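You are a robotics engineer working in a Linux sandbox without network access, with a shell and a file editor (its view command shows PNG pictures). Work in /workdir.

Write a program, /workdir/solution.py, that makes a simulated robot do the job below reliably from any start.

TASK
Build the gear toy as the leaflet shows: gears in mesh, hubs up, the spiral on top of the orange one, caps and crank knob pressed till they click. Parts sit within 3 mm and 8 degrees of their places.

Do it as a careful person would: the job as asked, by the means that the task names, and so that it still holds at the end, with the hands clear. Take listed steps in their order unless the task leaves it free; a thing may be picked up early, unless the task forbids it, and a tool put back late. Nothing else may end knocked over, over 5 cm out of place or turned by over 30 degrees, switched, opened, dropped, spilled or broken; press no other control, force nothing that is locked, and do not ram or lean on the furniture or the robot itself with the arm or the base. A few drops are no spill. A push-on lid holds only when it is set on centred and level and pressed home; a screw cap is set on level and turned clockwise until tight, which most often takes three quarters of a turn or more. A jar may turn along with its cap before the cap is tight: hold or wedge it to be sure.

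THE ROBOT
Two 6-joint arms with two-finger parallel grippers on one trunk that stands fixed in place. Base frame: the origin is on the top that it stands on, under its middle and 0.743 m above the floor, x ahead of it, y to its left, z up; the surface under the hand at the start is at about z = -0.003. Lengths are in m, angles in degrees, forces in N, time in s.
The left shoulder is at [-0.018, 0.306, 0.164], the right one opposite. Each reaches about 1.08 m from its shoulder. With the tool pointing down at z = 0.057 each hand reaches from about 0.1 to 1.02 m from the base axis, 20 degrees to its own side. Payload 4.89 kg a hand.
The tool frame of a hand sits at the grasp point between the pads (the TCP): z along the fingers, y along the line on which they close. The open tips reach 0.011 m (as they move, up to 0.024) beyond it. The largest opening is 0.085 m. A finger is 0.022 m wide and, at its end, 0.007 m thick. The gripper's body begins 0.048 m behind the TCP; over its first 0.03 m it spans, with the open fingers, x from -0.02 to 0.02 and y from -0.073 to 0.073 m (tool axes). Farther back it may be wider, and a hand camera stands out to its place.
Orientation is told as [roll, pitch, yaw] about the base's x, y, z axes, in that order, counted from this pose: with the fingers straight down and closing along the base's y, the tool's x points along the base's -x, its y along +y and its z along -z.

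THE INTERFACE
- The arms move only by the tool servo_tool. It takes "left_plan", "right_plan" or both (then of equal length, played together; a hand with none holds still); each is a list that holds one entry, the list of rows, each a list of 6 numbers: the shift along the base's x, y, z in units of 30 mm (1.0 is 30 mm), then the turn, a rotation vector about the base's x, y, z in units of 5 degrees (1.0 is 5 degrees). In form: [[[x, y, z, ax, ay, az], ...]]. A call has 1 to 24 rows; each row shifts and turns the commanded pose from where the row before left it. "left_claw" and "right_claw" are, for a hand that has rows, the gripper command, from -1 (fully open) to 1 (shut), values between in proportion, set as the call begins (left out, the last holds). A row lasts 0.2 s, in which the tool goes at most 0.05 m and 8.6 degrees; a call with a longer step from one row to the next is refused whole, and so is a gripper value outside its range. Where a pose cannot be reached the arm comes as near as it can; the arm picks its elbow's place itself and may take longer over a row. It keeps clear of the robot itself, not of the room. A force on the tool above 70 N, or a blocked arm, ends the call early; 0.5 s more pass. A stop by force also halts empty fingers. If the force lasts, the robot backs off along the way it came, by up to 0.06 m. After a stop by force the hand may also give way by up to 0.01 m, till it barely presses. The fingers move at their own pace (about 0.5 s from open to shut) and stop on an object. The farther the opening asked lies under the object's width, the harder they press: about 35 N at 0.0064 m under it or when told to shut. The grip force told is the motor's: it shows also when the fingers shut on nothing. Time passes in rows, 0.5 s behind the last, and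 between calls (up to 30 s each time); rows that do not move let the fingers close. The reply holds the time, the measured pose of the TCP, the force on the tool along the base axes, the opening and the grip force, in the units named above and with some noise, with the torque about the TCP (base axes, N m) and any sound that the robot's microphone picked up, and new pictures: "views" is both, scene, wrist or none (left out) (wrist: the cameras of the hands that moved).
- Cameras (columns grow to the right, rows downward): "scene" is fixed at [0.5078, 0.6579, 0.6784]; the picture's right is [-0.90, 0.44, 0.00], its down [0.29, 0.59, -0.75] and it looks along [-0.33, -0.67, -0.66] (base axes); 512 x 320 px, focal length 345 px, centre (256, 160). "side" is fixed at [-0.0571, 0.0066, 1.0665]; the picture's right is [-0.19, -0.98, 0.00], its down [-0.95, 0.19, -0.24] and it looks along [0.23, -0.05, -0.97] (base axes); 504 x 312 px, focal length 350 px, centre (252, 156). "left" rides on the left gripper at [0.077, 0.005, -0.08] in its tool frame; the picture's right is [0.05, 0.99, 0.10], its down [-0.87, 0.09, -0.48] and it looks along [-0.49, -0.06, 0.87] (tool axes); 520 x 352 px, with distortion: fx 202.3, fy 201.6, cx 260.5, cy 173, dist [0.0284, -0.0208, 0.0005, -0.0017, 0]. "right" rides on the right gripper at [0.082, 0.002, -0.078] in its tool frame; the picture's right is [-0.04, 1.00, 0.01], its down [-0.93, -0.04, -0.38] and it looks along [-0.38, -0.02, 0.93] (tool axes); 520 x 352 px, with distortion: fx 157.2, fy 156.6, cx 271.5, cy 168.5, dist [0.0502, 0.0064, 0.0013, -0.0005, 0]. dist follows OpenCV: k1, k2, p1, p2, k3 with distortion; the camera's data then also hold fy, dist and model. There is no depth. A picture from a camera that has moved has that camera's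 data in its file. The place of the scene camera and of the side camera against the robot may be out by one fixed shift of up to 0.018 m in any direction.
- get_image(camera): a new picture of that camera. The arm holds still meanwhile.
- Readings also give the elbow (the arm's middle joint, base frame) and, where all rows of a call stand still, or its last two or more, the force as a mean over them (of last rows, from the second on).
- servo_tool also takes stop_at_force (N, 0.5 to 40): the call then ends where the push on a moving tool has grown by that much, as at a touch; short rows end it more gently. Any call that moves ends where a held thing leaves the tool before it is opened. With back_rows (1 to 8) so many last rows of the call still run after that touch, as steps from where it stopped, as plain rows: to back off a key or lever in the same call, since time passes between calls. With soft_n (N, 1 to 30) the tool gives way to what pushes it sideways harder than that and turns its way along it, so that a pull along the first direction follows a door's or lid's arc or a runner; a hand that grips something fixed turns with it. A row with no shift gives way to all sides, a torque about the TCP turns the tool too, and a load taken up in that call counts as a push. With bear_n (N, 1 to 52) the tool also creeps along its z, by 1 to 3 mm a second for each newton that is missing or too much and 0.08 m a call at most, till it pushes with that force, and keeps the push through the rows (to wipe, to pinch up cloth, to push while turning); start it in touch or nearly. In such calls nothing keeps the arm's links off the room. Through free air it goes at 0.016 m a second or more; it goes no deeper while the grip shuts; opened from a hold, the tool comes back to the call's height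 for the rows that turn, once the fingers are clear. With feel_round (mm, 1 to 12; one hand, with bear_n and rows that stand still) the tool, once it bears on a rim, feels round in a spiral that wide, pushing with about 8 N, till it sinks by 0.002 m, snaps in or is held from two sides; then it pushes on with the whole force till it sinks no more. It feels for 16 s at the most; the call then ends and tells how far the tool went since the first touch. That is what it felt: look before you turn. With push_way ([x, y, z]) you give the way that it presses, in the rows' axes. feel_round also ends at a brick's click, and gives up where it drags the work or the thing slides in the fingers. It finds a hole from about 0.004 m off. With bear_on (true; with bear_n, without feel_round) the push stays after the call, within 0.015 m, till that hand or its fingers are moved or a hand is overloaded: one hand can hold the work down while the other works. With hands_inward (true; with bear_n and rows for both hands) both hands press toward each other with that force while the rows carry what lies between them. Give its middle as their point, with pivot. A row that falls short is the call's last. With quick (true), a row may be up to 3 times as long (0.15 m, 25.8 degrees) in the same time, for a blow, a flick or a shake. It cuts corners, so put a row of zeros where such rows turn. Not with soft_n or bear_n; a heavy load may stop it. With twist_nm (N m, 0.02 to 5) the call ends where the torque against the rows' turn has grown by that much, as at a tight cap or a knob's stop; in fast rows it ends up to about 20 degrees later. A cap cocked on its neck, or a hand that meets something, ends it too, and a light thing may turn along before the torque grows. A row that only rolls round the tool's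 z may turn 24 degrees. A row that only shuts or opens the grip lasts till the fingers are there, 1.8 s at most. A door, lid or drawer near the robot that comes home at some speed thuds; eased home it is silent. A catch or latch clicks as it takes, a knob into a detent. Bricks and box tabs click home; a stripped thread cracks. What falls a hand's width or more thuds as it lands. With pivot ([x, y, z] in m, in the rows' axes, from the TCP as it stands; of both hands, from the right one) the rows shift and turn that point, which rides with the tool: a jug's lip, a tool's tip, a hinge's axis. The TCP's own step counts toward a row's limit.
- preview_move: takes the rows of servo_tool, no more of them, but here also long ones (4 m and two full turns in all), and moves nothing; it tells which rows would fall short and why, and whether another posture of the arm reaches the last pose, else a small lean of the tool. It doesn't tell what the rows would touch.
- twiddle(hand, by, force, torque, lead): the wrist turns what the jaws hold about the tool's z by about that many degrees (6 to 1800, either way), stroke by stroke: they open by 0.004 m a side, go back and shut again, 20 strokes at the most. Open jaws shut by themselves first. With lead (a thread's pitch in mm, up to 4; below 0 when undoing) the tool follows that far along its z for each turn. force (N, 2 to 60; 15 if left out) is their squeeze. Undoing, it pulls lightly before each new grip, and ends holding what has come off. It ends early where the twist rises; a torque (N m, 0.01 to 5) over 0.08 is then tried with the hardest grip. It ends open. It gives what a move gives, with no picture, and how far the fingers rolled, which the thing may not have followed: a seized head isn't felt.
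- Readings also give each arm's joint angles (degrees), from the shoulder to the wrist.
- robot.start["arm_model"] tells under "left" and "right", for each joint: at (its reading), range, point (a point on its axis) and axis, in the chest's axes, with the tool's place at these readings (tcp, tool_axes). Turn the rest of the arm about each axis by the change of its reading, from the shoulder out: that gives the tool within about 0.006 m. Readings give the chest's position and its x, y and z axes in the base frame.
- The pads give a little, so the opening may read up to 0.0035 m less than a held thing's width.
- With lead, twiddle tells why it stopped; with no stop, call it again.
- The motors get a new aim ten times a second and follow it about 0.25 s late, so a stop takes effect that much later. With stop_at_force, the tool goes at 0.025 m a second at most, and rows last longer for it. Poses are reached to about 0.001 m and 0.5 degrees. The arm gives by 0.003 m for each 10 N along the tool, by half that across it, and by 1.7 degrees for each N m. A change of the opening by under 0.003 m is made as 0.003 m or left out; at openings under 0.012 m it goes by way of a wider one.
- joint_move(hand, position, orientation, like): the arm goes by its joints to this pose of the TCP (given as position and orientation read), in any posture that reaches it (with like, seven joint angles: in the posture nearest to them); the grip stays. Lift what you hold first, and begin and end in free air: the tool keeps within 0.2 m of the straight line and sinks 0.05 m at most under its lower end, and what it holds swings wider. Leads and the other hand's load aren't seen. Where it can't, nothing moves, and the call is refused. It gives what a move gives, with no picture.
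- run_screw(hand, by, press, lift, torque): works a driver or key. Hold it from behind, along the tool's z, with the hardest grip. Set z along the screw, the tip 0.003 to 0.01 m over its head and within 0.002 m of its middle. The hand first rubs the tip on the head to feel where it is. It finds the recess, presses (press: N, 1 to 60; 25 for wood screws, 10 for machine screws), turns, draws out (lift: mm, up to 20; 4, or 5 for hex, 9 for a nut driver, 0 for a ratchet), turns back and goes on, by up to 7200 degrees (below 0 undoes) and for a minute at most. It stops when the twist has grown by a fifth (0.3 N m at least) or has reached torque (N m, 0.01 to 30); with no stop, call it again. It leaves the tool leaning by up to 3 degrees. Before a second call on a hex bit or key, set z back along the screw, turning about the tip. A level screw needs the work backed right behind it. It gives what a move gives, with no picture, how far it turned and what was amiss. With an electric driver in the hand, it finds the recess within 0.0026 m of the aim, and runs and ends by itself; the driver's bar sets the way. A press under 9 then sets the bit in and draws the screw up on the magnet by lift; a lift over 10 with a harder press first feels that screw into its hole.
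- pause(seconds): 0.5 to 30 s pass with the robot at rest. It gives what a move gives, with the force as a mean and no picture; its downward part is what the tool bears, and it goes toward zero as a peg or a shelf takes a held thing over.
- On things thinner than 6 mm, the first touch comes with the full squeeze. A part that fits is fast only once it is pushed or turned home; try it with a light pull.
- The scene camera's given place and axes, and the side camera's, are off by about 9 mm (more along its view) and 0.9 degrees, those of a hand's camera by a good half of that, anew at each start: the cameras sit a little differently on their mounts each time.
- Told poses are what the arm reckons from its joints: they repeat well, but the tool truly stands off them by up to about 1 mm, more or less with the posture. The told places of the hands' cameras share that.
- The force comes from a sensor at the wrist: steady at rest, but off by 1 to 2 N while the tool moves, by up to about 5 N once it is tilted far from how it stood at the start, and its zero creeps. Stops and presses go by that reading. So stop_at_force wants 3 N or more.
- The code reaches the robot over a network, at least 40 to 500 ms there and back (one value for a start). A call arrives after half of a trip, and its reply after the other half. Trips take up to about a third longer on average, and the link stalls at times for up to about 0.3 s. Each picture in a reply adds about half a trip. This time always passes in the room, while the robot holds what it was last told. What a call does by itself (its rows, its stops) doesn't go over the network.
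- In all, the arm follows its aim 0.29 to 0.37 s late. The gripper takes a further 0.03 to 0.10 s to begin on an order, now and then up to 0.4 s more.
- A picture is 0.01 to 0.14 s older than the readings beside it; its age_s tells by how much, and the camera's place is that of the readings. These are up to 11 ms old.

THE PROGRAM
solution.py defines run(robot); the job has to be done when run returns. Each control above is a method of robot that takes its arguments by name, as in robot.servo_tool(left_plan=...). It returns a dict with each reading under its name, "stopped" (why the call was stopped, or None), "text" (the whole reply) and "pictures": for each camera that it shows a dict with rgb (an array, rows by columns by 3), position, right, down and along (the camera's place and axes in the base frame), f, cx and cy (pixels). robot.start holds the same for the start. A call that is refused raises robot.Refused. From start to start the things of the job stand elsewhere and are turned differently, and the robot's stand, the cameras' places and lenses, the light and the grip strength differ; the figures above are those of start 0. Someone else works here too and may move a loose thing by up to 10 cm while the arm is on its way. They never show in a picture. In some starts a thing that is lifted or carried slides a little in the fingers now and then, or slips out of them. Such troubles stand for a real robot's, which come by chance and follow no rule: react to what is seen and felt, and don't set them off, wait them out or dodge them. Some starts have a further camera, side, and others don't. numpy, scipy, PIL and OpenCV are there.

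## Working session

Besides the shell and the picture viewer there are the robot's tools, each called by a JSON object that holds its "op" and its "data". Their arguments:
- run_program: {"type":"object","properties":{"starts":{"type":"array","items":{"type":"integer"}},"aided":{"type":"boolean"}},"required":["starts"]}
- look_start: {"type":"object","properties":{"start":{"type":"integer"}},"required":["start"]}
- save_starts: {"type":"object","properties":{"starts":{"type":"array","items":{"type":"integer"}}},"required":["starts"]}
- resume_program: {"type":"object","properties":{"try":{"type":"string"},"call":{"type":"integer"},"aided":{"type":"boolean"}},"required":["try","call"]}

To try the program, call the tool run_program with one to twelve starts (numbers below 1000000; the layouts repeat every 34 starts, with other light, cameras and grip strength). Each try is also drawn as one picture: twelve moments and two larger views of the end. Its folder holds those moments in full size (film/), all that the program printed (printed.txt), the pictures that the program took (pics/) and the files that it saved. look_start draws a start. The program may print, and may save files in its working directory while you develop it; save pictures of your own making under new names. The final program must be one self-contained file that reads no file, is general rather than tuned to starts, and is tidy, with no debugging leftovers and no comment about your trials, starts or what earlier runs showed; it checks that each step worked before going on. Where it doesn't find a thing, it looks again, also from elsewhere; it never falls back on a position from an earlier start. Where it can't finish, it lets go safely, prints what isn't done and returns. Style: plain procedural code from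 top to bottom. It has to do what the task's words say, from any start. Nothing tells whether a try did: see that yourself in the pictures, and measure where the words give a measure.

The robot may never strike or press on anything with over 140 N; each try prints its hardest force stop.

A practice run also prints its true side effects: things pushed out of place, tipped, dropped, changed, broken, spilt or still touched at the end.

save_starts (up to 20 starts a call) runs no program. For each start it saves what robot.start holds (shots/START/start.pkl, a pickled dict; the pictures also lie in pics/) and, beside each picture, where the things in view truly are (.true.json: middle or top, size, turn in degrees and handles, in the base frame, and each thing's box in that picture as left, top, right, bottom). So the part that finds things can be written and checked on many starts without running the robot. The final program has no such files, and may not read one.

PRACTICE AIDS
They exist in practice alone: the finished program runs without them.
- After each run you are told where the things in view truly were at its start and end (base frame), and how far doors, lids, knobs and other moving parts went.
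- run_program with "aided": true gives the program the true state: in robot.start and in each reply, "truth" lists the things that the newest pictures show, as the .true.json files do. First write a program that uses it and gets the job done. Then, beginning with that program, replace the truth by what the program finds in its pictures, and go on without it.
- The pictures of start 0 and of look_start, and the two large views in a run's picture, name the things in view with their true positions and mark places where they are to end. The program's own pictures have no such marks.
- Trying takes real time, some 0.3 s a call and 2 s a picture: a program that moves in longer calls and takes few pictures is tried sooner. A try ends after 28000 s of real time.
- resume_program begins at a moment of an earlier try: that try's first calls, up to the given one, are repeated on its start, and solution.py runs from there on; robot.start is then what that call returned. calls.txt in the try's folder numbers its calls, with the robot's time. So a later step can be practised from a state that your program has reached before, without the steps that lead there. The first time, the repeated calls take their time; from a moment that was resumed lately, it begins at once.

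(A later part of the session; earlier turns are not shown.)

{"op": "run_program", "data": {"starts": [10,7,1,3,4,5,6,8,9,11,12,13], "aided": true}}

```text
start 10: the program ran to its end; ended at 878 s after 491 calls; force stops 0; side effects: none; picture: runs/023_start10/film.png
truly, at the start (base frame, m): gear board middle [0.285, 0.008, 0.024], turned -87.0 degrees; red gear middle [0.129, 0.256, 0.006], turned -147.0 degrees; yellow gear middle [0.318, 0.291, 0.006], turned -79.0 degrees; blue gear middle [0.333, -0.331, 0.006], turned -11.0 degrees; orange gear middle [0.326, -0.251, 0.006], turned -66.0 degrees; green gear middle [0.092, 0.081, 0.006], turned 5.0 degrees; spiral disc middle [0.485, 0.36, 0.0], turned 27.0 degrees; axle cap middle [0.393, 0.161, 0.003], turned 136.0 degrees; axle cap middle [0.382, 0.24, 0.003], turned -103.0 degrees; axle cap middle [0.241, -0.182, 0.003], turned -43.0 degrees; axle cap middle [0.263, -0.242, 0.003], turned 37.0 degrees; axle cap middle [0.16, 0.393, 0.003], turned 57.0 degrees; crank knob middle [0.163, -0.048, 0.004], turned -124.0 degrees; gear toy leaflet middle [0.597, -0.006, 0.12], turned -80.0 degrees
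truly, at the end (base frame, m): gear board middle [0.286, 0.009, 0.024], turned -86.0 degrees; red gear middle [0.275, 0.093, 0.025], turned -87.0 degrees; yellow gear middle [0.315, 0.032, 0.025], turned -124.0 degrees; blue gear middle [0.27, -0.011, 0.025], turned 47.0 degrees; orange gear middle [0.31, -0.054, 0.025], turned -122.0 degrees; green gear middle [0.278, -0.09, 0.025], turned -63.0 degrees; spiral disc middle [0.31, -0.053, 0.04], turned -93.0 degrees; axle cap middle [0.275, 0.093, 0.044], turned 122.0 degrees; axle cap middle [0.269, -0.011, 0.044], turned -79.0 degrees; axle cap middle [0.315, 0.032, 0.044], turned -51.0 degrees; axle cap middle [0.31, -0.054, 0.052], turned 61.0 degrees; axle cap middle [0.277, -0.09, 0.044], turned 25.0 degrees; crank knob middle [0.277, 0.061, 0.038], turned -149.0 degrees
141 ! slip 4s after grip in ['build', 'install', 'pick'] [130. 253. 114.]; 141 red slipped out of fingers; 568 cap of blue is not where it was; press knob END 878s cpu 88 views 130

start 7: the program ran to its end; ended at 670 s after 379 calls; force stops 0; side effects: none; picture: runs/023_start7/film.png
truly, at the start (base frame, m): gear board middle [0.319, 0.011, 0.02], turned -88.0 degrees; red gear middle [0.429, 0.351, 0.002], turned -177.0 degrees; yellow gear middle [0.434, -0.014, 0.002], turned -11.0 degrees; blue gear middle [0.088, 0.227, 0.002], turned -88.0 degrees; orange gear middle [0.44, -0.152, 0.002], turned 2.0 degrees; green gear middle [0.245, -0.264, 0.002], turned -155.0 degrees; spiral disc middle [0.352, -0.349, -0.003], turned -86.0 degrees; axle cap middle [0.284, 0.317, 0.0], turned -11.0 degrees; axle cap middle [0.157, 0.037, 0.0], turned -67.0 degrees; axle cap middle [0.192, 0.199, 0.0], turned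 78.0 degrees; axle cap middle [0.114, -0.121, 0.0], turned -22.0 degrees; axle cap middle [0.184, 0.368, 0.0], turned 177.0 degrees; crank knob middle [0.434, 0.13, 0.0], turned 71.0 degrees; gear toy leaflet middle [0.6, 0.047, 0.133], turned -86.0 degrees
truly, at the end (base frame, m): gear board middle [0.319, 0.01, 0.02], turned -88.0 degrees; red gear middle [0.31, 0.091, 0.021], turned -88.0 degrees; yellow gear middle [0.347, 0.032, 0.021], turned -52.0 degrees; blue gear middle [0.302, -0.009, 0.021], turned -68.0 degrees; orange gear middle [0.339, -0.051, 0.021], turned -75.0 degrees; green gear middle [0.308, -0.085, 0.021], turned 143.0 degrees; spiral disc middle [0.339, -0.051, 0.035], turned -94.0 degrees; axle cap middle [0.31, 0.091, 0.038], turned -50.0 degrees; axle cap middle [0.308, -0.085, 0.038], turned -98.0 degrees; axle cap middle [0.347, 0.031, 0.038], turned 68.0 degrees; axle cap middle [0.302, -0.009, 0.038], turned -37.0 degrees; axle cap middle [0.34, -0.051, 0.047], turned 171.0 degrees; crank knob middle [0.311, 0.06, 0.033], turned -149.0 degrees
press knob END 670s cpu 60 views 94

start 1: the program ran to its end; ended at 830 s after 436 calls; force stops 1, the hardest at 70 N; side effects: none; picture: runs/023_start1/film.png
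truly, at the start (base frame, m): gear board middle [0.236, 0.017, 0.028], turned -76.0 degrees; red gear middle [0.081, 0.216, 0.01], turned -142.0 degrees; yellow gear middle [0.262, -0.303, 0.01], turned 112.0 degrees; blue gear middle [0.196, 0.399, 0.01], turned 20.0 degrees; orange gear middle [0.243, 0.249, 0.01], turned 16.0 degrees; green gear middle [0.451, -0.217, 0.01], turned -144.0 degrees; spiral disc middle [0.325, -0.38, 0.004], turned 82.0 degrees; axle cap middle [0.426, 0.257, 0.007], turned 91.0 degrees; axle cap middle [0.354, 0.199, 0.007], turned 72.0 degrees; axle cap middle [0.387, -0.018, 0.007], turned -82.0 degrees; axle cap middle [0.434, -0.031, 0.007], turned 172.0 degrees; axle cap middle [0.26, -0.183, 0.007], turned 165.0 degrees; crank knob middle [0.334, 0.138, 0.008], turned -177.0 degrees; gear toy leaflet middle [0.594, 0.001, 0.134], turned -83.0 degrees
truly, at the end (base frame, m): gear board middle [0.237, 0.013, 0.028], turned -77.0 degrees; red gear middle [0.211, 0.095, 0.029], turned -75.0 degrees; yellow gear middle [0.262, 0.041, 0.029], turned 140.0 degrees; blue gear middle [0.224, -0.009, 0.029], turned -169.0 degrees; orange gear middle [0.272, -0.045, 0.029], turned -63.0 degrees; green gear middle [0.246, -0.087, 0.029], turned -116.0 degrees; spiral disc middle [0.271, -0.044, 0.044], turned 98.0 degrees; axle cap middle [0.272, -0.045, 0.057], turned 37.0 degrees; axle cap middle [0.246, -0.086, 0.048], turned 15.0 degrees; axle cap middle [0.212, 0.094, 0.048], turned -89.0 degrees; axle cap middle [0.262, 0.041, 0.048], turned 170.0 degrees; axle cap middle [0.225, -0.01, 0.048], turned -161.0 degrees; crank knob middle [0.22, 0.064, 0.042], turned -127.0 degrees
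233 blue has shifted in fingers; press knob END 830s cpu 76 views 113

start 3: the program ran to its end; ended at 815 s after 452 calls; force stops 1, the hardest at 70 N; side effects: none; picture: runs/023_start3/film.png
truly, at the start (base frame, m): gear board middle [0.272, 0.064, 0.02], turned -92.0 degrees; red gear middle [0.102, 0.27, 0.001], turned 103.0 degrees; yellow gear middle [0.047, -0.113, 0.001], turned 143.0 degrees; blue gear middle [0.464, 0.333, 0.001], turned 11.0 degrees; orange gear middle [0.287, 0.444, 0.001], turned 116.0 degrees; green gear middle [0.364, -0.236, 0.001], turned 22.0 degrees; spiral disc middle [0.096, -0.002, -0.005], turned -123.0 degrees; axle cap middle [0.295, -0.124, -0.002], turned -44.0 degrees; axle cap middle [0.313, 0.377, -0.002], turned 114.0 degrees; axle cap middle [0.329, 0.306, -0.002], turned 37.0 degrees; axle cap middle [0.424, 0.106, -0.002], turned 122.0 degrees; axle cap middle [0.191, -0.23, -0.002], turned -129.0 degrees; crank knob middle [0.224, -0.314, -0.001], turned -12.0 degrees; gear toy leaflet middle [0.598, 0.103, 0.114], turned -92.0 degrees
truly, at the end (base frame, m): gear board middle [0.271, 0.067, 0.02], turned -92.0 degrees; red gear middle [0.267, 0.154, 0.02], turned -92.0 degrees; yellow gear middle [0.303, 0.088, 0.02], turned 52.0 degrees; blue gear middle [0.252, 0.048, 0.02], turned -27.0 degrees; orange gear middle [0.289, 0.0, 0.02], turned 54.0 degrees; green gear middle [0.253, -0.034, 0.02], turned 51.0 degrees; spiral disc middle [0.289, 0.001, 0.035], turned 82.0 degrees; axle cap middle [0.303, 0.088, 0.039], turned -73.0 degrees; axle cap middle [0.252, 0.048, 0.039], turned 59.0 degrees; axle cap middle [0.252, -0.034, 0.039], turned -19.0 degrees;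 axle cap middle [0.267, 0.154, 0.039], turned 117.0 degrees; axle cap middle [0.289, 0.001, 0.048], turned -96.0 degrees; crank knob middle [0.266, 0.122, 0.033], turned -120.0 degrees
347 ! off disc [ -0.  -0. -10.] 0 0; 354 disc has shifted in fingers; press knob END 815s cpu 76 views 114

start 4: the program ran to its end; ended at 835 s after 499 calls; force stops 0; side effects: none; picture: runs/023_start4/film.png
truly, at the start (base frame, m): gear board middle [0.328, 0.034, 0.018], turned -93.0 degrees; red gear middle [0.287, 0.413, 0.0], turned 54.0 degrees; yellow gear middle [0.233, -0.243, 0.0], turned -2.0 degrees; blue gear middle [0.476, -0.252, 0.0], turned -137.0 degrees; orange gear middle [0.261, 0.252, 0.0], turned -22.0 degrees; green gear middle [0.43, 0.389, 0.0], turned 69.0 degrees; spiral disc middle [0.181, -0.331, -0.005], turned -88.0 degrees; axle cap middle [0.449, 0.155, -0.002], turned -111.0 degrees; axle cap middle [0.302, 0.314, -0.002], turned 50.0 degrees; axle cap middle [0.434, 0.25, -0.002], turned 59.0 degrees; axle cap middle [0.21, -0.092, -0.002], turned 31.0 degrees; axle cap middle [0.202, 0.13, -0.002], turned -90.0 degrees; crank knob middle [0.34, -0.271, -0.001], turned 109.0 degrees; gear toy leaflet middle [0.609, 0.048, 0.134], turned -89.0 degrees
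truly, at the end (base frame, m): gear board middle [0.328, 0.039, 0.018], turned -93.0 degrees; red gear middle [0.327, 0.121, 0.019], turned -93.0 degrees; yellow gear middle [0.359, 0.058, 0.019], turned 15.0 degrees; blue gear middle [0.309, 0.021, 0.019], turned -96.0 degrees; orange gear middle [0.344, -0.024, 0.019], turned -126.0 degrees; green gear middle [0.308, -0.056, 0.019], turned 79.0 degrees; spiral disc middle [0.344, -0.024, 0.033], turned -94.0 degrees; axle cap middle [0.327, 0.121, 0.037], turned -114.0 degrees; axle cap middle [0.31, 0.021, 0.037], turned 4.0 degrees; axle cap middle [0.343, -0.024, 0.045], turned 29.0 degrees; axle cap middle [0.308, -0.055, 0.037], turned 44.0 degrees; axle cap middle [0.359, 0.058, 0.037], turned -89.0 degrees; crank knob middle [0.325, 0.09, 0.031], turned -148.0 degrees
137 ! off red [-2.  2.  0.] 0 0; 143 ! slid red [-2. -2.  0.] 0; 185 ! slip 7s after grip in ['g', 'carry_over', 'travel'] [333. -84. 111.]; 185 yellow slipped out of fingers; 390 ! slid orange [-1.  1. -3.] 0; 393 ! off orange [ 1. -1. -2.] 0 0; 477 ! slid disc [-1. -2.  1.] 0; 507 cap of red is not where it was END 835s cpu 90 views 131

start 5: the program ran to its end; ended at 881 s after 451 calls; force stops 0; side effects: none; picture: runs/023_start5/film.png
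truly, at the start (base frame, m): gear board middle [0.313, 0.038, 0.028], turned 91.0 degrees; red gear middle [0.186, 0.272, 0.009], turned -105.0 degrees; yellow gear middle [0.209, -0.188, 0.009], turned 45.0 degrees; blue gear middle [0.475, -0.225, 0.009], turned 104.0 degrees; orange gear middle [0.271, 0.413, 0.009], turned 126.0 degrees; green gear middle [0.471, 0.325, 0.009], turned -52.0 degrees; spiral disc middle [0.298, -0.19, 0.003], turned 173.0 degrees; axle cap middle [0.441, 0.179, 0.006], turned 8.0 degrees; axle cap middle [0.341, 0.241, 0.006], turned -53.0 degrees; axle cap middle [0.285, -0.259, 0.006], turned 21.0 degrees; axle cap middle [0.138, -0.097, 0.006], turned -37.0 degrees; axle cap middle [0.486, -0.022, 0.006], turned 85.0 degrees; crank knob middle [0.19, -0.284, 0.007], turned -106.0 degrees; gear toy leaflet middle [0.616, 0.037, 0.123], turned -88.0 degrees
truly, at the end (base frame, m): gear board middle [0.313, 0.037, 0.028], turned 93.0 degrees; red gear middle [0.323, -0.048, 0.029], turned 91.0 degrees; yellow gear middle [0.283, 0.013, 0.029], turned 131.0 degrees; blue gear middle [0.33, 0.057, 0.029], turned 135.0 degrees; orange gear middle [0.289, 0.1, 0.029], turned 61.0 degrees; green gear middle [0.323, 0.137, 0.029], turned -35.0 degrees; spiral disc middle [0.289, 0.1, 0.043], turned -100.0 degrees; axle cap middle [0.322, 0.136, 0.047], turned -20.0 degrees; axle cap middle [0.33, 0.057, 0.047], turned -82.0 degrees; axle cap middle [0.283, 0.013, 0.047], turned 56.0 degrees; axle cap middle [0.29, 0.1, 0.056], turned -35.0 degrees; axle cap middle [0.324, -0.048, 0.047], turned 98.0 degrees; crank knob middle [0.323, -0.016, 0.041], turned 137.0 degrees
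146 ! slip 4s after grip in ['build', 'install', 'pick'] [190. 270. 117.]; 146 red slipped out of fingers; 504 ! off disc [ 2.  1. -1.] 0 0; 508 ! off disc [ 2.  1. -1.] 0 0; detour END 881s cpu 84 views 115

start 6: the program ran to its end; ended at 142 s after 89 calls; force stops 0; side effects: none; picture: runs/023_start6/film.png
truly, at the start (base frame, m): gear board middle [0.306, -0.126, 0.023], turned -97.0 degrees; red gear middle [0.411, -0.409, 0.004], turned 180.0 degrees; yellow gear middle [0.352, 0.255, 0.004], turned 28.0 degrees; blue gear middle [0.288, 0.145, 0.004], turned 159.0 degrees; orange gear middle [0.164, -0.366, 0.004], turned -165.0 degrees; green gear middle [0.397, 0.082, 0.004], turned 85.0 degrees; spiral disc middle [0.427, -0.191, -0.002], turned 160.0 degrees; axle cap middle [0.452, 0.246, 0.001], turned -47.0 degrees; axle cap middle [0.465, -0.018, 0.001], turned 158.0 degrees; axle cap middle [0.447, 0.173, 0.001], turned 75.0 degrees; axle cap middle [0.288, -0.442, 0.001], turned 152.0 degrees; axle cap middle [0.113, -0.121, 0.001], turned 172.0 degrees; crank knob middle [0.42, -0.113, 0.002], turned -52.0 degrees; gear toy leaflet middle [0.59, -0.133, 0.135], turned -93.0 degrees
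truly, at the end (base frame, m): gear board middle [0.306, -0.126, 0.023], turned -97.0 degrees; red gear middle [0.411, -0.409, 0.004], turned 180.0 degrees; yellow gear middle [0.352, 0.255, 0.004], turned 28.0 degrees; blue gear middle [0.288, 0.145, 0.004], turned 159.0 degrees; orange gear middle [0.164, -0.366, 0.004], turned -165.0 degrees; green gear middle [0.397, 0.082, 0.004], turned 85.0 degrees; spiral disc middle [0.427, -0.191, -0.002], turned 160.0 degrees; axle cap middle [0.452, 0.246, 0.001], turned -47.0 degrees; axle cap middle [0.465, -0.018, 0.001], turned 158.0 degrees; axle cap middle [0.447, 0.173, 0.001], turned 75.0 degrees; axle cap middle [0.288, -0.442, 0.001], turned 152.0 degrees; axle cap middle [0.113, -0.121, 0.001], turned 172.0 degrees; crank knob middle [0.42, -0.113, 0.002], turned -52.0 degrees
52 there is no room to look from; 84 leaflet's stand was not found; 111 leaflet's stand was not found; 142 ^^^^^^^^^^^^^^^^^^^^^^^^^^^^^^^^^^^^^^^^^^^^^^^^^^
  File "solution.py", line 779, in find_wall
    (y, yaw), strength = best_guess(job, score, [-0.66, 0], [0.16, 10])
                         ~~~~~~~~~~^^^^^^^^^^^^^^^^^^^^^^^^^^^^^^^^^^^^
  File "solution.py", line 735, in best_guess
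    guesses = np.r_[best, np.repeat(best, 20, 0) + noise * spread]
                          ~~~~~~~~~~~~~~~~~~~~~~~^~~~~~~~~~~~~~~~
ValueError: operands could not be broadcast together with shapes (20,2) (120,2) 
 END 142s cpu 10 views 25

start 8: the program ran to its end; ended at 702 s after 382 calls; force stops 0; side effects: none; picture: runs/023_start8/film.png
truly, at the start (base frame, m): gear board middle [0.246, 0.03, 0.025], turned -87.0 degrees; red gear middle [0.117, 0.25, 0.006], turned 144.0 degrees; yellow gear middle [0.156, -0.295, 0.006], turned 75.0 degrees; blue gear middle [0.303, -0.24, 0.006], turned 147.0 degrees; orange gear middle [0.238, 0.388, 0.006], turned -84.0 degrees; green gear middle [0.358, 0.261, 0.006], turned 90.0 degrees; spiral disc middle [0.228, -0.397, 0.0], turned 129.0 degrees; axle cap middle [0.459, 0.312, 0.003], turned 26.0 degrees; axle cap middle [0.403, -0.261, 0.003], turned -10.0 degrees; axle cap middle [0.226, 0.246, 0.003], turned -132.0 degrees; axle cap middle [0.331, 0.191, 0.003], turned -152.0 degrees; axle cap middle [0.015, -0.078, 0.003], turned -130.0 degrees; crank knob middle [0.089, 0.036, 0.004], turned -126.0 degrees; gear toy leaflet middle [0.514, 0.02, 0.128], turned -91.0 degrees
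truly, at the end (base frame, m): gear board middle [0.247, 0.03, 0.025], turned -86.0 degrees; red gear middle [0.235, 0.117, 0.026], turned -83.0 degrees; yellow gear middle [0.277, 0.054, 0.026], turned 130.0 degrees; blue gear middle [0.23, 0.009, 0.026], turned -179.0 degrees; orange gear middle [0.272, -0.034, 0.026], turned 108.0 degrees; green gear middle [0.238, -0.072, 0.026], turned -5.0 degrees; spiral disc middle [0.271, -0.034, 0.041], turned -94.0 degrees; axle cap middle [0.277, 0.054, 0.045], turned 11.0 degrees; axle cap middle [0.23, 0.009, 0.045], turned 40.0 degrees; axle cap middle [0.235, 0.117, 0.045], turned -147.0 degrees; axle cap middle [0.271, -0.034, 0.054], turned 129.0 degrees; axle cap middle [0.238, -0.072, 0.045], turned -168.0 degrees; crank knob middle [0.238, 0.085, 0.039], turned -112.0 degrees
detour END 702s cpu 65 views 97

start 9: the program ran to its end; ended at 860 s after 492 calls; force stops 0; side effects: none; picture: runs/023_start9/film.png
truly, at the start (base frame, m): gear board middle [0.264, -0.039, 0.022], turned -83.0 degrees; red gear middle [0.354, -0.383, 0.004], turned 51.0 degrees; yellow gear middle [0.403, 0.351, 0.004], turned 114.0 degrees; blue gear middle [0.064, 0.206, 0.004], turned -2.0 degrees; orange gear middle [0.323, 0.153, 0.004], turned -178.0 degrees; green gear middle [0.391, 0.076, 0.004], turned 172.0 degrees; spiral disc middle [0.355, -0.254, -0.001], turned 61.0 degrees; axle cap middle [0.163, 0.326, 0.001], turned -39.0 degrees; axle cap middle [0.164, -0.08, 0.001], turned 125.0 degrees; axle cap middle [0.175, -0.194, 0.001], turned 1.0 degrees; axle cap middle [0.102, -0.074, 0.001], turned -103.0 degrees; axle cap middle [0.131, -0.045, 0.001], turned 118.0 degrees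; crank knob middle [0.106, 0.036, 0.002], turned 63.0 degrees; gear toy leaflet middle [0.549, -0.015, 0.119], turned -85.0 degrees
truly, at the end (base frame, m): gear board middle [0.266, -0.037, 0.022], turned -83.0 degrees; red gear middle [0.25, 0.045, 0.023], turned -83.0 degrees; yellow gear middle [0.293, -0.012, 0.023], turned 25.0 degrees; blue gear middle [0.251, -0.058, 0.023], turned 27.0 degrees; orange gear middle [0.293, -0.097, 0.023], turned 64.0 degrees; green gear middle [0.263, -0.135, 0.023], turned 179.0 degrees; spiral disc middle [0.292, -0.097, 0.037], turned 87.0 degrees; axle cap middle [0.25, -0.058, 0.041], turned -41.0 degrees; axle cap middle [0.293, -0.012, 0.041], turned 168.0 degrees; axle cap middle [0.25, 0.045, 0.041], turned 21.0 degrees; axle cap middle [0.292, -0.097, 0.05], turned -134.0 degrees; axle cap middle [0.263, -0.134, 0.041], turned 115.0 degrees; crank knob middle [0.254, 0.015, 0.036], turned -144.0 degrees
178 yellow is not where it was; 361 ! slip 3s after grip in ['build', 'install', 'pick'] [324. 153.  91.]; 361 orange slipped out of fingers; press knob END 860s cpu 93 views 130

start 11: the program ran to its end; ended at 862 s after 484 calls; force stops 0; side effects: none; picture: runs/023_start11/film.png
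truly, at the start (base frame, m): gear board middle [0.23, -0.076, 0.022], turned 111.0 degrees; red gear middle [0.164, 0.218, 0.003], turned 37.0 degrees; yellow gear middle [0.388, -0.432, 0.003], turned 81.0 degrees; blue gear middle [0.284, -0.337, 0.003], turned -55.0 degrees; orange gear middle [0.423, 0.374, 0.003], turned 173.0 degrees; green gear middle [0.359, 0.211, 0.003], turned 120.0 degrees; spiral disc middle [0.008, -0.246, -0.003], turned 110.0 degrees; axle cap middle [0.409, 0.059, 0.0], turned 163.0 degrees; axle cap middle [0.377, -0.262, 0.0], turned -80.0 degrees; axle cap middle [0.442, -0.288, 0.0], turned 163.0 degrees; axle cap middle [0.393, -0.013, 0.0], turned -113.0 degrees; axle cap middle [0.424, -0.12, 0.0], turned 3.0 degrees; crank knob middle [0.183, -0.291, 0.001], turned 5.0 degrees; gear toy leaflet middle [0.576, -0.034, 0.128], turned -91.0 degrees
truly, at the end (base frame, m): gear board middle [0.229, -0.073, 0.022], turned 111.0 degrees; red gear middle [0.265, -0.152, 0.023], turned 111.0 degrees; yellow gear middle [0.207, -0.104, 0.023], turned -142.0 degrees; blue gear middle [0.239, -0.048, 0.023], turned -49.0 degrees; orange gear middle [0.187, -0.018, 0.023], turned 121.0 degrees; green gear middle [0.207, 0.028, 0.023], turned 43.0 degrees; spiral disc middle [0.187, -0.018, 0.038], turned 105.0 degrees; axle cap middle [0.207, -0.105, 0.042], turned 167.0 degrees; axle cap middle [0.207, 0.027, 0.042], turned -97.0 degrees; axle cap middle [0.265, -0.152, 0.042], turned -168.0 degrees; axle cap middle [0.187, -0.018, 0.051], turned -97.0 degrees; axle cap middle [0.239, -0.048, 0.042], turned 26.0 degrees; crank knob middle [0.253, -0.121, 0.036], turned 150.0 degrees
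173 yellow is not where it was; 331 blue has shifted in fingers; 332 there is no room to set blue down END 862s cpu 95 views 132

start 12: the program ran to its end; ended at 616 s after 357 calls; force stops 0; side effects: none; picture: runs/023_start12/film.png
truly, at the start (base frame, m): gear board middle [0.32, 0.022, 0.023], turned -92.0 degrees; red gear middle [0.394, -0.251, 0.005], turned 46.0 degrees; yellow gear middle [0.085, -0.187, 0.005], turned -122.0 degrees; blue gear middle [0.34, 0.271, 0.005], turned -101.0 degrees; orange gear middle [0.387, 0.348, 0.005], turned 118.0 degrees; green gear middle [0.48, 0.244, 0.005], turned 161.0 degrees; spiral disc middle [0.162, -0.355, -0.001], turned 128.0 degrees; axle cap middle [0.188, 0.007, 0.002], turned 9.0 degrees; axle cap middle [0.228, 0.209, 0.002], turned -104.0 degrees; axle cap middle [0.489, 0.002, 0.002], turned 69.0 degrees; axle cap middle [0.314, -0.189, 0.002], turned 115.0 degrees; axle cap middle [0.36, -0.323, 0.002], turned 0.0 degrees; crank knob middle [0.293, -0.344, 0.003], turned -1.0 degrees; gear toy leaflet middle [0.614, -0.073, 0.119], turned -98.0 degrees
truly, at the end (base frame, m): gear board middle [0.321, 0.022, 0.023], turned -92.0 degrees; red gear middle [0.318, 0.106, 0.024], turned -92.0 degrees; yellow gear middle [0.352, 0.043, 0.024], turned -93.0 degrees; blue gear middle [0.303, 0.004, 0.024], turned -139.0 degrees; orange gear middle [0.338, -0.042, 0.024], turned 55.0 degrees; green gear middle [0.303, -0.074, 0.024], turned 49.0 degrees; spiral disc middle [0.338, -0.041, 0.038], turned 85.0 degrees; axle cap middle [0.303, -0.074, 0.042], turned -14.0 degrees; axle cap middle [0.338, -0.041, 0.05], turned -126.0 degrees; axle cap middle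 [0.352, 0.042, 0.042], turned 68.0 degrees; axle cap middle [0.303, 0.004, 0.042], turned 142.0 degrees; axle cap middle [0.318, 0.106, 0.042], turned 61.0 degrees; crank knob middle [0.317, 0.074, 0.036], turned -123.0 degrees
 END 616s cpu 62 views 94

start 13: the program ran to its end; ended at 763 s after 426 calls; force stops 0; side effects: none; picture: runs/023_start13/film.png
truly, at the start (base frame, m): gear board middle [0.24, 0.02, 0.026], turned -91.0 degrees; red gear middle [0.239, 0.26, 0.008], turned -139.0 degrees; yellow gear middle [0.247, -0.189, 0.008], turned 74.0 degrees; blue gear middle [0.365, -0.331, 0.008], turned 115.0 degrees; orange gear middle [0.365, 0.521, 0.008], turned -1.0 degrees; green gear middle [0.339, 0.322, 0.008], turned 108.0 degrees; spiral disc middle [0.056, -0.179, 0.002], turned -1.0 degrees; axle cap middle [0.393, -0.046, 0.005], turned 117.0 degrees; axle cap middle [0.417, 0.091, 0.005], turned -51.0 degrees; axle cap middle [0.381, 0.158, 0.005], turned 157.0 degrees; axle cap middle [0.131, -0.069, 0.005], turned -69.0 degrees; axle cap middle [0.426, -0.014, 0.005], turned -38.0 degrees; crank knob middle [0.381, 0.053, 0.006], turned -76.0 degrees; gear toy leaflet middle [0.549, 0.071, 0.14], turned -87.0 degrees
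truly, at the end (base frame, m): gear board middle [0.288, 0.0, 0.026], turned -91.0 degrees; red gear middle [0.284, 0.082, 0.027], turned -91.0 degrees; yellow gear middle [0.318, 0.02, 0.027], turned 159.0 degrees; blue gear middle [0.271, -0.017, 0.027], turned 177.0 degrees; orange gear middle [0.306, -0.061, 0.027], turned -80.0 degrees; green gear middle [0.272, -0.094, 0.027], turned -9.0 degrees; spiral disc middle [0.306, -0.061, 0.04], turned -93.0 degrees; axle cap middle [0.272, -0.094, 0.044], turned 67.0 degrees; axle cap middle [0.318, 0.02, 0.044], turned -94.0 degrees; axle cap middle [0.271, -0.018, 0.044], turned 67.0 degrees; axle cap middle [0.306, -0.061, 0.053], turned -32.0 degrees; axle cap middle [0.284, 0.082, 0.044], turned -70.0 degrees; crank knob middle [0.284, 0.052, 0.039], turned -122.0 degrees
110 board could not be measured END 763s cpu 69 views 116
```

```bash
cd /workdir; wc -l src/*.py dev/logtail.py; cat src/a_head.py src/b_room.py
```

```text
  299 src/a_head.py
  100 src/b_room.py
  177 src/c_move.py
  434 src/d_see.py
  137 src/e_plan.py
  214 src/f_survey.py
  296 src/g_work.py
   92 dev/logtail.py
 1749 total
"""Build the gear toy: five gears, the spiral disc, five caps and the crank knob.

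The hand cameras survey the table and calibrate themselves on the board. Each part is then
measured from close by, picked, measured again in the fingers, set home by touch and checked.
Poses are 4x4 matrices in the base frame; lengths are in m, angles in degrees, forces in N.
"""
import re
from types import SimpleNamespace

import cv2
import numpy as np
from scipy import ndimage
from scipy.sparse.csgraph import dijkstra
from scipy.spatial.transform import Rotation

# The toy at scale 1. Axle places are in the board's frame, whose origin is the middle of its top.
BOARD = np.array([0.2973, 0.1468, 0.0198])
AXLES = np.array([[-0.0873, -0.0059], [-0.0223, 0.0316], [0.01945, -0.01825],
                  [0.0655, 0.0203], [0.1009, -0.0151]])
AXLE_HEIGHTS = [0.0295, 0.0295, 0.0295, 0.0385, 0.0295]
AXLE_RADIUS = 0.0047
GEARS = ["red", "yellow", "blue", "orange", "green"]
CLICKING = ["cap", "knob"]
TEETH = {"red": 20, "yellow": 10, "blue": 16, "orange": 8, "green": 12}
MODULE = 0.005
TOOTH = np.array([[-0.0060, 0.00365], [-0.0031, 0.0034], [-0.0001, 0.0029], [0.0036, 0.00105]])
HUB_RADII = {"red": 0.0126, "yellow": 0.0126, "blue": 0.0126, "orange": 0.0143, "green": 0.0126}
PLATE_TOP, HUB_TOP, BORE_RADIUS = 0.0100, 0.0206, 0.0050
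CRANK_ARM, CRANK_HOLE_RADIUS = 0.0327, 0.0039
DISC_RADIUS, DISC_TOP = 0.0248, 0.0090
SPIRAL_START, SPIRAL_GROWTH, SPIRAL_SWEEP, SPIRAL_WIDTH = 0.0058, 0.0171, -510, 0.0023
CAP_RADIUS, CAP_TOP, CAP_LIFT = 0.0104, 0.0148, 0.0008
KNOB_RADIUS, KNOB_TOP, PEG_RADIUS, PEG_LENGTH = 0.0083, 0.0333, 0.0040, 0.0073
BLOCK = np.array([0.040, 0.040, 0.013])
SHEET_RATIO, SHEET_LEAN, STAND_DEPTH = 0.707, 27.0, 0.46

# Hue, saturation and brightness (the table's is 1) of each kind of thing.
COLOURS = {"red": (0, 0.6, 0.6), "yellow": (43, 0.68, 0.85), "blue": (220, 0.62, 0.65),
           "orange": (20, 0.7, 0.7), "green": (131, 0.48, 0.48), "disc": (33, 0.36, 0.8),
           "cap": (20, 0.33, 0.42), "knob": (33, 0.39, 1.0), "block": (33, 0.38, 1.0),
           "board": (33, 0.38, 1.15)}
# The leaflet's coloured pictures, by which its stand is located: red, green, blue and wood.
SHEET_PRINT = ["...www.........r........w....www.bb.....",
               "..wWWWWWww...rrrrw..wwwwWw...rrr.bb.ww..",
               "...wwwwWWw...wwwwwwwrrrwwwwwwwwwwwwwwww.",
               "................wwwwwrwwwwwww.....wwww..",
               ".........w..................w...........",
               "...........ww...........................",
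               ".wwwwWw.......ggww..wwwwww....wrww..w...",
               ".....wwww..bb.wwww..ww..wwww...ww.......",
               "...b.wwww...wwwww....bb....w............",
               ".............ww.........................",
               "............wrrWWwww.....wwWWWWWwwwwwww.",
               "...........wWrrWw...wWww.wWrrWWw..wwwww.",
               "..wrrwwww..wwwWWwbb.wwww.wrrrrwbbb.wgww.",
               "..wwrw...........wwwwww..wWWrWw...wwwww.",
               "........................................"]
PRINT_TINTS = {".": (0, 0), "w": (0.1, 0.15), "W": (0.2, 0.25), "r": (0.45, 0.03),
               "g": (-0.15, 0.15), "b": (-0.12, -0.2)}

# The robot. The left arm is the mirror image of the right one.
MIRROR = {"left": np.array([1.0, -1.0, 1.0]), "right": np.ones(3)}
OTHER = {"left": "right", "right": "left"}
UP, DOWN = np.array([0.0, 0.0, 1.0]), [0, 0, -1]
ALL_ROUND = np.arange(0, 360, 10)
SHOULDER = np.array([0.06, -0.42, 0.164])
UPPER_ARM, FOREARM, WRIST_STEP, WRIST_TO_TCP = 0.425, 0.392, 0.1, 0.242
JOINT_LOW = np.array([-110, -70, 12, -55, 20, -168])
JOINT_HIGH = np.array([110, 100, 161, 265, 160, 168])
LINK_RADII = np.array([0.06, 0.06, 0.05, 0.055, 0.038, 0.04, 0.04, 0.04])
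PARK_JOINTS = np.array([-5.0, -25.0, 78.0, 53.0, 90.0, 0.0])
PARKINGS = [PARK_JOINTS, np.array([30.0, 0.0, 20.0, 20.0, 90.0, 0.0]), np.array([80.0, 0.0, 15.0, 15.0, 90.0, 0.0])]
MAX_OPENING = 0.085
ROW_UNITS = np.array([0.03, 0.03, 0.03, 5, 5, 5])
GIVE_PER_NEWTON = 0.0003
UNSEEN_LEAFLET_X, UNSEEN_WALL_Y, TABLE_WIDTH = 0.37, -0.53, 1.2
TRAVEL_FLOOR, HOVER, PLACE_HOVER = 0.06, 0.08, 0.055
PAD_HALF, TIP_GAP, RELEASE, SEATED = 0.011, 0.0018, 0.006, 0.0022
LEAST_QUALITY = {**dict.fromkeys(GEARS, 0.28), "disc": 0.52, "cap": 0.3, "knob": 0.35}
SLACKS = (0.0, 0.005, 0.012)
MAX_SETBACKS = 7


class Setback(Exception):
    """A step did not work; the caller may look again and retry."""


# ---------------------------------------------------------------- geometry

def shifted(x=0.0, y=0.0, z=0.0):
    """Translation(s) as 4x4 matrices."""
    x, y, z = np.broadcast_arrays(x, y, z)
    pose = np.tile(np.eye(4), x.shape + (1, 1))
    pose[..., :3, 3] = np.stack([x, y, z], -1)
    return pose


def turned(x=0.0, y=0.0, z=0.0):
    """Rotation vector(s) in degrees as 4x4 matrices."""
    vector = np.stack(np.broadcast_arrays(x, y, z), -1).astype(float)
    pose = np.tile(np.eye(4), vector.shape[:-1] + (1, 1))
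    matrices = Rotation.from_rotvec(vector.reshape(-1, 3), degrees=True).as_matrix()
    pose[..., :3, :3] = matrices.reshape(vector.shape + (3,))
    return pose


def inverse(pose):
    return np.linalg.inv(pose)


def carried(pose, points):
    """Points of a frame, given in its parent's frame."""
    return points @ np.swapaxes(pose[..., :3, :3], -1, -2) + pose[..., None, :3, 3]


def tool_down(yaw, lean):
    """Tool orientation; a positive lean lifts the camera side and keeps the jaws level."""
    return turned(z=yaw) @ turned(y=lean) @ turned(y=180)


def difference(start, end):
    """Shift and rotation vector that lead from one pose to another."""
    turn = Rotation.from_matrix(end[..., :3, :3] @ np.swapaxes(start[..., :3, :3], -1, -2))
    return np.concatenate([end[..., :3, 3] - start[..., :3, 3], turn.as_rotvec(degrees=True)], -1)


def length(vectors):
    return np.linalg.norm(vectors, axis=-1)


def dot(a, b):
    return (a * b).sum(-1)


def heading(vector):
    return np.degrees(np.arctan2(vector[1], vector[0]))


def wrapped(angle, period=360.0):
    return (angle + period / 2) % period - period / 2


def tilt_of(pose):
    return np.degrees(np.arccos(np.clip(pose[..., 2, 2], -1, 1)))


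def most_like(poses, pose):
    """The one of these poses that is turned least from a given one."""
    return poses[length(difference(poses, pose)[:, 3:]).argmin()]


def changed(thing, **fields):
    """A copy of a record with some other fields."""
    return SimpleNamespace(**{**vars(thing), **fields})


def combinations(*axes):
    """Every combination of the given values, one flat array per axis."""
    return [a.ravel() for a in np.meshgrid(*axes, indexing="ij")]


def ring(radius, z, x=0.0, y=0.0, count=28):
    angle = np.arange(count) * 2 * np.pi / count
    return np.c_[x + radius * np.cos(angle), y + radius * np.sin(angle), np.full(count, z)]


def segment_distance(a, b, c, d):
    """Distance between the segments a-b and c-d."""
    u, v, w = b - a, d - c, a - c
    uu, uv, vv, uw, vw = dot(u, u) + 1e-12, dot(u, v), dot(v, v) + 1e-12, dot(u, w), dot(v, w)
    s = np.clip((uv * vw - vv * uw) / (uu * vv - uv * uv + 1e-14), 0, 1)
    t = np.clip((uv * s + vw) / vv, 0, 1)
    s = np.clip((uv * t - uw) / uu, 0, 1)
    return length(w + s[..., None] * u - t[..., None] * v)


def solid_distance(points, solid):
    """Signed distance of points to a solid: (round?, middle, half sizes)."""
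    is_round, middle, half = solid
    local = np.abs(points - middle)
    if is_round:
        excess = np.stack([length(local[..., :2]) - half[0], local[..., 2] - half[2]], -1)
    else:
        excess = local - half
    return length(np.maximum(excess, 0)) + np.minimum(excess.max(-1), 0)


def cylinder(radius, bottom, top, x=0.0, y=0.0):
    return True, np.array([x, y, (bottom + top) / 2]), np.array([radius, radius, (top - bottom) / 2])


def box(size, x=0.0, y=0.0, z=0.0):
    return False, np.array([x, y, z]), np.array(size) / 2


# ---------------------------------------------------------------- the robot's shape

def arm_shape(hand, joints):
    """Tool pose and the end points of the eight link capsules at these joint angles."""
    q = np.radians(np.moveaxis(np.asarray(joints, float), -1, 0))[..., None]
    ahead = np.cos(q[0]) * [1, 0, 0] + np.sin(q[0]) * [0, 1, 0]
    side = np.cross(UP, ahead)
    upper = np.sin(q[1]) * ahead + np.cos(q[1]) * UP
    fore = np.sin(q[1] + q[2]) * ahead + np.cos(q[1] + q[2]) * UP
    pitch = q[1] + q[2] - q[3]
    step = np.cos(pitch) * ahead - np.sin(pitch) * UP
    z = np.cross(side, step) * np.sin(q[4]) + side * np.cos(q[4])
    x = -step * np.cos(q[5]) - np.cross(z, step) * np.sin(q[5])
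    column = SHOULDER + 0 * side
    shoulder = column + 0.138 * side
    elbow = shoulder + UPPER_ARM * upper - 0.131 * side
    wrist1 = elbow + FOREARM * fore
    wrist2 = wrist1 + 0.127 * side
    wrist3 = wrist2 + WRIST_STEP * step
    spans = [(column, UP, -0.1, 0.02), (shoulder, side, -0.1, 0.02), (shoulder, upper, 0, 0.4),
             (elbow, side, 0.02, 0.14), (elbow, fore, 0.01, 0.39), (wrist1, side, -0.02, 0.12),
             (wrist2, step, -0.01, 0.11), (wrist3, z, -0.02, 0.06)]
    mirror = MIRROR[hand]
    starts = np.stack([p + a * way for p, way, a, _ in spans], -2) * mirror
    ends = np.stack([p + b * way for p, way, _, b in spans], -2) * mirror
    pose = shifted(*np.moveaxis((wrist3 + WRIST_TO_TCP * z) * mirror, -1, 0))
    pose[..., :3, :3] = np.stack([x * mirror, np.cross(z * mirror, x * mirror), z * mirror], -1)
    return pose, starts, ends


def joints_for(hand, pose):
    """Joint angles of the elbow-up posture for a tool pose; NaN where it is out of reach."""
    x, z, place = (pose[..., :3, k] * MIRROR[hand] for k in (0, 2, 3))
    wrist = place - WRIST_TO_TCP * z - SHOULDER
    with np.errstate(invalid="ignore", divide="ignore"):
        pan = np.arctan2(wrist[..., 1], wrist[..., 0]) - np.arcsin(0.134 / length(wrist[..., :2]))
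        ahead = np.stack([np.cos(pan), np.sin(pan), 0 * pan], -1)
        pitch = np.arctan2(-dot(z, ahead), -z[..., 2])
        step = np.cos(pitch)[..., None] * ahead - np.sin(pitch)[..., None] * UP
        wrist = wrist - WRIST_STEP * step
        out, high = dot(wrist, ahead), wrist[..., 2]
        elbow = np.arccos((out ** 2 + high ** 2 - UPPER_ARM ** 2 - FOREARM ** 2)
                          / (2 * UPPER_ARM * FOREARM))
        lift = np.arctan2(out, high) - np.arctan2(FOREARM * np.sin(elbow),
                                                  UPPER_ARM + FOREARM * np.cos(elbow))
        bend = np.arccos(dot(z, np.cross(UP, ahead)))
    roll = np.arctan2(-dot(np.cross(z, step), x), -dot(step, x))
    return np.degrees(np.stack([pan, lift, elbow, lift + elbow - pitch, bend, roll], -1))


def tip_reach(opening):
    """How far the fingertips reach beyond the TCP at this opening."""
    return np.sqrt(0.0575 ** 2 - (opening / 2 - 0.0057) ** 2) - 0.033


def hand_spheres(opening):
    """Rows of x, y, z, radius and the margin that the robot keeps from itself (tool frame)."""
    tip, half = tip_reach(opening), opening / 2
    swing = 0.57 - np.arcsin((half - 0.0057) / 0.0575)
    rows = [[0, 0, z, 0.04, 0.02] for z in (-0.095, -0.125, -0.155)]
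    rows += [[0.083, 0, -0.095, 0.028, -0.007], [0.05, 0, -0.115, 0.015, 0]]
    for s in (1, -1):
        for x in (-0.0085, -0.003, 0.003, 0.0085):
            rows += [[x, s * (half + 0.0035), tip - 0.003, 0.0035, 0.007]]
        for x in (-0.007, 0.007):
            rows += [[x, s * (half + 0.0045), tip - 0.011, 0.0045, 0.007],
                     [x, s * (half + 0.007), tip - 0.02, 0.005, 0.007],
                     [x, s * (half + 0.008), tip - 0.031, 0.0075, 0.007]]
        rows += [[0, s * (half + 0.01), tip - 0.044, 0.014, 0.008],
                 [0, s * (half + 0.02), tip - 0.052, 0.014, 0.008],
                 [0, s * (half / 2 + 0.012), tip - 0.07, 0.02, 0.002],
                 [0, s * (0.025 + 0.032 * np.cos(swing)), 0.032 * np.sin(swing) - 0.083, 0.015, 0.007]]
    return np.array(rows)


MAST = (np.array([0.0, 0.0, 0.09]), np.array([-0.16, 0.0, 0.7]), 0.018)
MAST_FOOT = cylinder(0.05, -0.1, 0.048)
MAST_BRACKET = box([0.19, 0.048, 0.02], x=-0.022, z=0.11)
BASE_PLATES = [box([0.19, 0.19, 0.024], *(SHOULDER * m)[:2]) for m in MIRROR.values()]


def self_clearance(job, hand, joints, opening):
    """Room left between an arm at these joint angles (n x 6) and the rest of the robot."""
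    pose, starts, ends = arm_shape(hand, joints)
    spheres = hand_spheres(opening)
    centres = carried(pose, spheres[:, :3])
    a, b = np.concatenate([starts, centres], 1), np.concatenate([ends, centres], 1)
    radii = np.r_[LINK_RADII + 0.0205, spheres[:, 3] + spheres[:, 4]]

    def gap(first, c, d, radius):
        return (segment_distance(a[:, first:], b[:, first:], c, d) - radii[first:] - radius).min(1)

    gaps = [gap(first, starts[:, [k]], ends[:, [k]], radii[k] - slack)
            for k, first, slack in ((0, 4, 0), (1, 5, 0), (2, 5, 0), (4, 8, 0.015))]
    gaps.append(gap(2, *MAST))
    other = job.pose[OTHER[hand]]
    _, other_starts, other_ends = arm_shape(OTHER[hand], joints_for(OTHER[hand], other))
    gaps += [gap(2, other_starts[k], other_ends[k], radii[k]) for k in range(8)]
    gaps.append(gap(2, *carried(other, np.array([[0.02, 0, -0.12], [0.01, 0, -0.05]])), 0.1))
    feet = [cylinder(radius, bottom, 0.083, *(SHOULDER * m)[:2])
            for m in MIRROR.values() for radius, bottom in ((0.08, -0.1), (0.095, 0.025))]
    gaps += [(solid_distance(centres, solid) - radii[8:]).min(1) for solid in feet + [MAST_FOOT]]
    gaps.append(0.002 * np.minimum(joints - JOINT_LOW, JOINT_HIGH - joints).min(1))
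    return np.nan_to_num(np.min(gaps, 0), nan=-1.0)


# ---------------------------------------------------------------- the room's shape

def outer_radius(kind):
    if kind in TEETH:
        return TEETH[kind] * MODULE / 2 + TOOTH[-1, 0]
    return {"disc": DISC_RADIUS, "cap": CAP_RADIUS, "knob": KNOB_RADIUS}[kind]


def tiers(job, kind):
    """A part as stacked cylinders (radius, bottom, top); the last one is where it is gripped."""
    if kind in TEETH:
        rows = [[outer_radius(kind), 0, PLATE_TOP], [HUB_RADII[kind], PLATE_TOP, HUB_TOP]]
    else:
        rows = {"disc": [[DISC_RADIUS, 0, DISC_TOP]], "cap": [[CAP_RADIUS, 0, CAP_TOP]],
                "knob": [[PEG_RADIUS, -PEG_LENGTH, 0], [KNOB_RADIUS, 0, KNOB_TOP]]}[kind]
    return np.array(rows) * job.scale


def resting(job, kind):
    """How a part lies on the table, about the middle of its footprint."""
    if kind != "knob":
        return np.eye(4)
    return shifted(-0.45 * KNOB_TOP * job.scale, 0, KNOB_RADIUS * job.scale) @ turned(y=90)


def sheet_pose(foot):
    """Frame of the leaflet's printed face, from the frame of the middle of its lower edge."""
    return foot @ turned(x=90 - SHEET_LEAN)


def table_depth(job):
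    """How far ahead the table is known to go, in the wall's frame: to the back of the leaflet."""
    return (inverse(job.wall) @ job.leaflet.pose @ shifted(y=job.leaflet.width * STAND_DEPTH))[0, 3]


def obstacles(job, handled=None):
    """Everything that the arms must keep off, as (pose, solid), but for a part that is being handled."""
    solids = [(np.eye(4), MAST_BRACKET), (job.wall, box([4, 1, 4], y=-0.505)),
              (job.wall, box([4, 1, 0.2], y=TABLE_WIDTH + 0.56))]
    if job.leaflet is None:
        solids.append((sheet_pose(shifted(UNSEEN_LEAFLET_X) @ turned(z=-90)),
                       box([0.8, 0.32, 0.3], y=0.16, z=-0.15)))
    else:
        width, height = job.leaflet.width, job.leaflet.width * SHEET_RATIO
        solids.append((sheet_pose(job.leaflet.pose),
                       box([width + 0.02, height + 0.02, 0.308], y=height / 2, z=-0.15)))
        solids.append((job.wall, box([1, 4, 4], x=table_depth(job) + 0.51)))
    if job.board is not None:
        size = BOARD * job.scale
        solids.append((job.board, box(size, z=-size[2] / 2)))
        solids += [(job.board, cylinder(AXLE_RADIUS, 0, top * job.scale, *place * job.scale))
                   for place, top in zip(AXLES, AXLE_HEIGHTS)]
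    if job.block is not None:
        solids.append((job.block, box(BLOCK, z=BLOCK[2] / 2)))
    for part in job.parts:
        if part.pose is not None and (handled is None or part.name != handled.name):
            solids += [(part.pose, cylinder(*tier)) for tier in tiers(job, part.kind)]
    return solids


def load_spheres(job, kind, in_hand):
    """Spheres (x, y, z, radius in the tool frame) that stand for a held part."""
    radius, bottom, _ = tiers(job, kind)[0]
    centres = np.r_[ring(radius - 0.004, bottom + 0.004, count=14),
                    ring(radius / 2, bottom + 0.004, count=6)]
    return np.c_[carried(in_hand, centres), np.full(len(centres), 0.005)]


def room_clearance(job, hand, joints, opening, solids, load=None, floor=-0.02):
    """Room left between an arm and the solids; fingers and load stay `floor` above the table."""
    pose, starts, ends = arm_shape(hand, joints)
    spheres = hand_spheres(opening)[:, :4]
    if load is not None:
        spheres = np.r_[spheres, load]
    centres, radii = [carried(pose, spheres[:, :3])], [spheres[:, 3]]
    for link, count in ((1, 2), (3, 2), (4, 7), (5, 3), (6, 3), (7, 2)):
        share = np.linspace(0, 1, count)[:, None]
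        centres.append(starts[:, [link]] * (1 - share) + ends[:, [link]] * share)
        radii.append(np.full(count, LINK_RADII[link]))
    centres, radii = np.concatenate(centres, 1), 1.3 * np.concatenate(radii)
    gaps = centres[..., 2] - job.table - np.where(radii < 0.02, floor, max(floor, 0))
    for place, solid in solids:
        gaps = np.minimum(gaps, solid_distance(carried(inverse(place), centres), solid))
    return np.nan_to_num((gaps - radii).min(1), nan=-1.0)


def clearance(job, hand, poses, opening, solids, load=None, floor=-0.02):
    """Room left at each of these tool poses; negative where a pose cannot be taken."""
    joints = joints_for(hand, poses)
    room = np.full(len(poses), -1.0)
    valid = ((joints > JOINT_LOW) & (joints < JOINT_HIGH)).all(1)
    if valid.any():
        room[valid] = self_clearance(job, hand, joints[valid], opening)
        valid = room > -0.01
    if valid.any():
        room[valid] = np.minimum(room[valid], room_clearance(job, hand, joints[valid], opening,
                                                             solids, load, floor))
    return room
```

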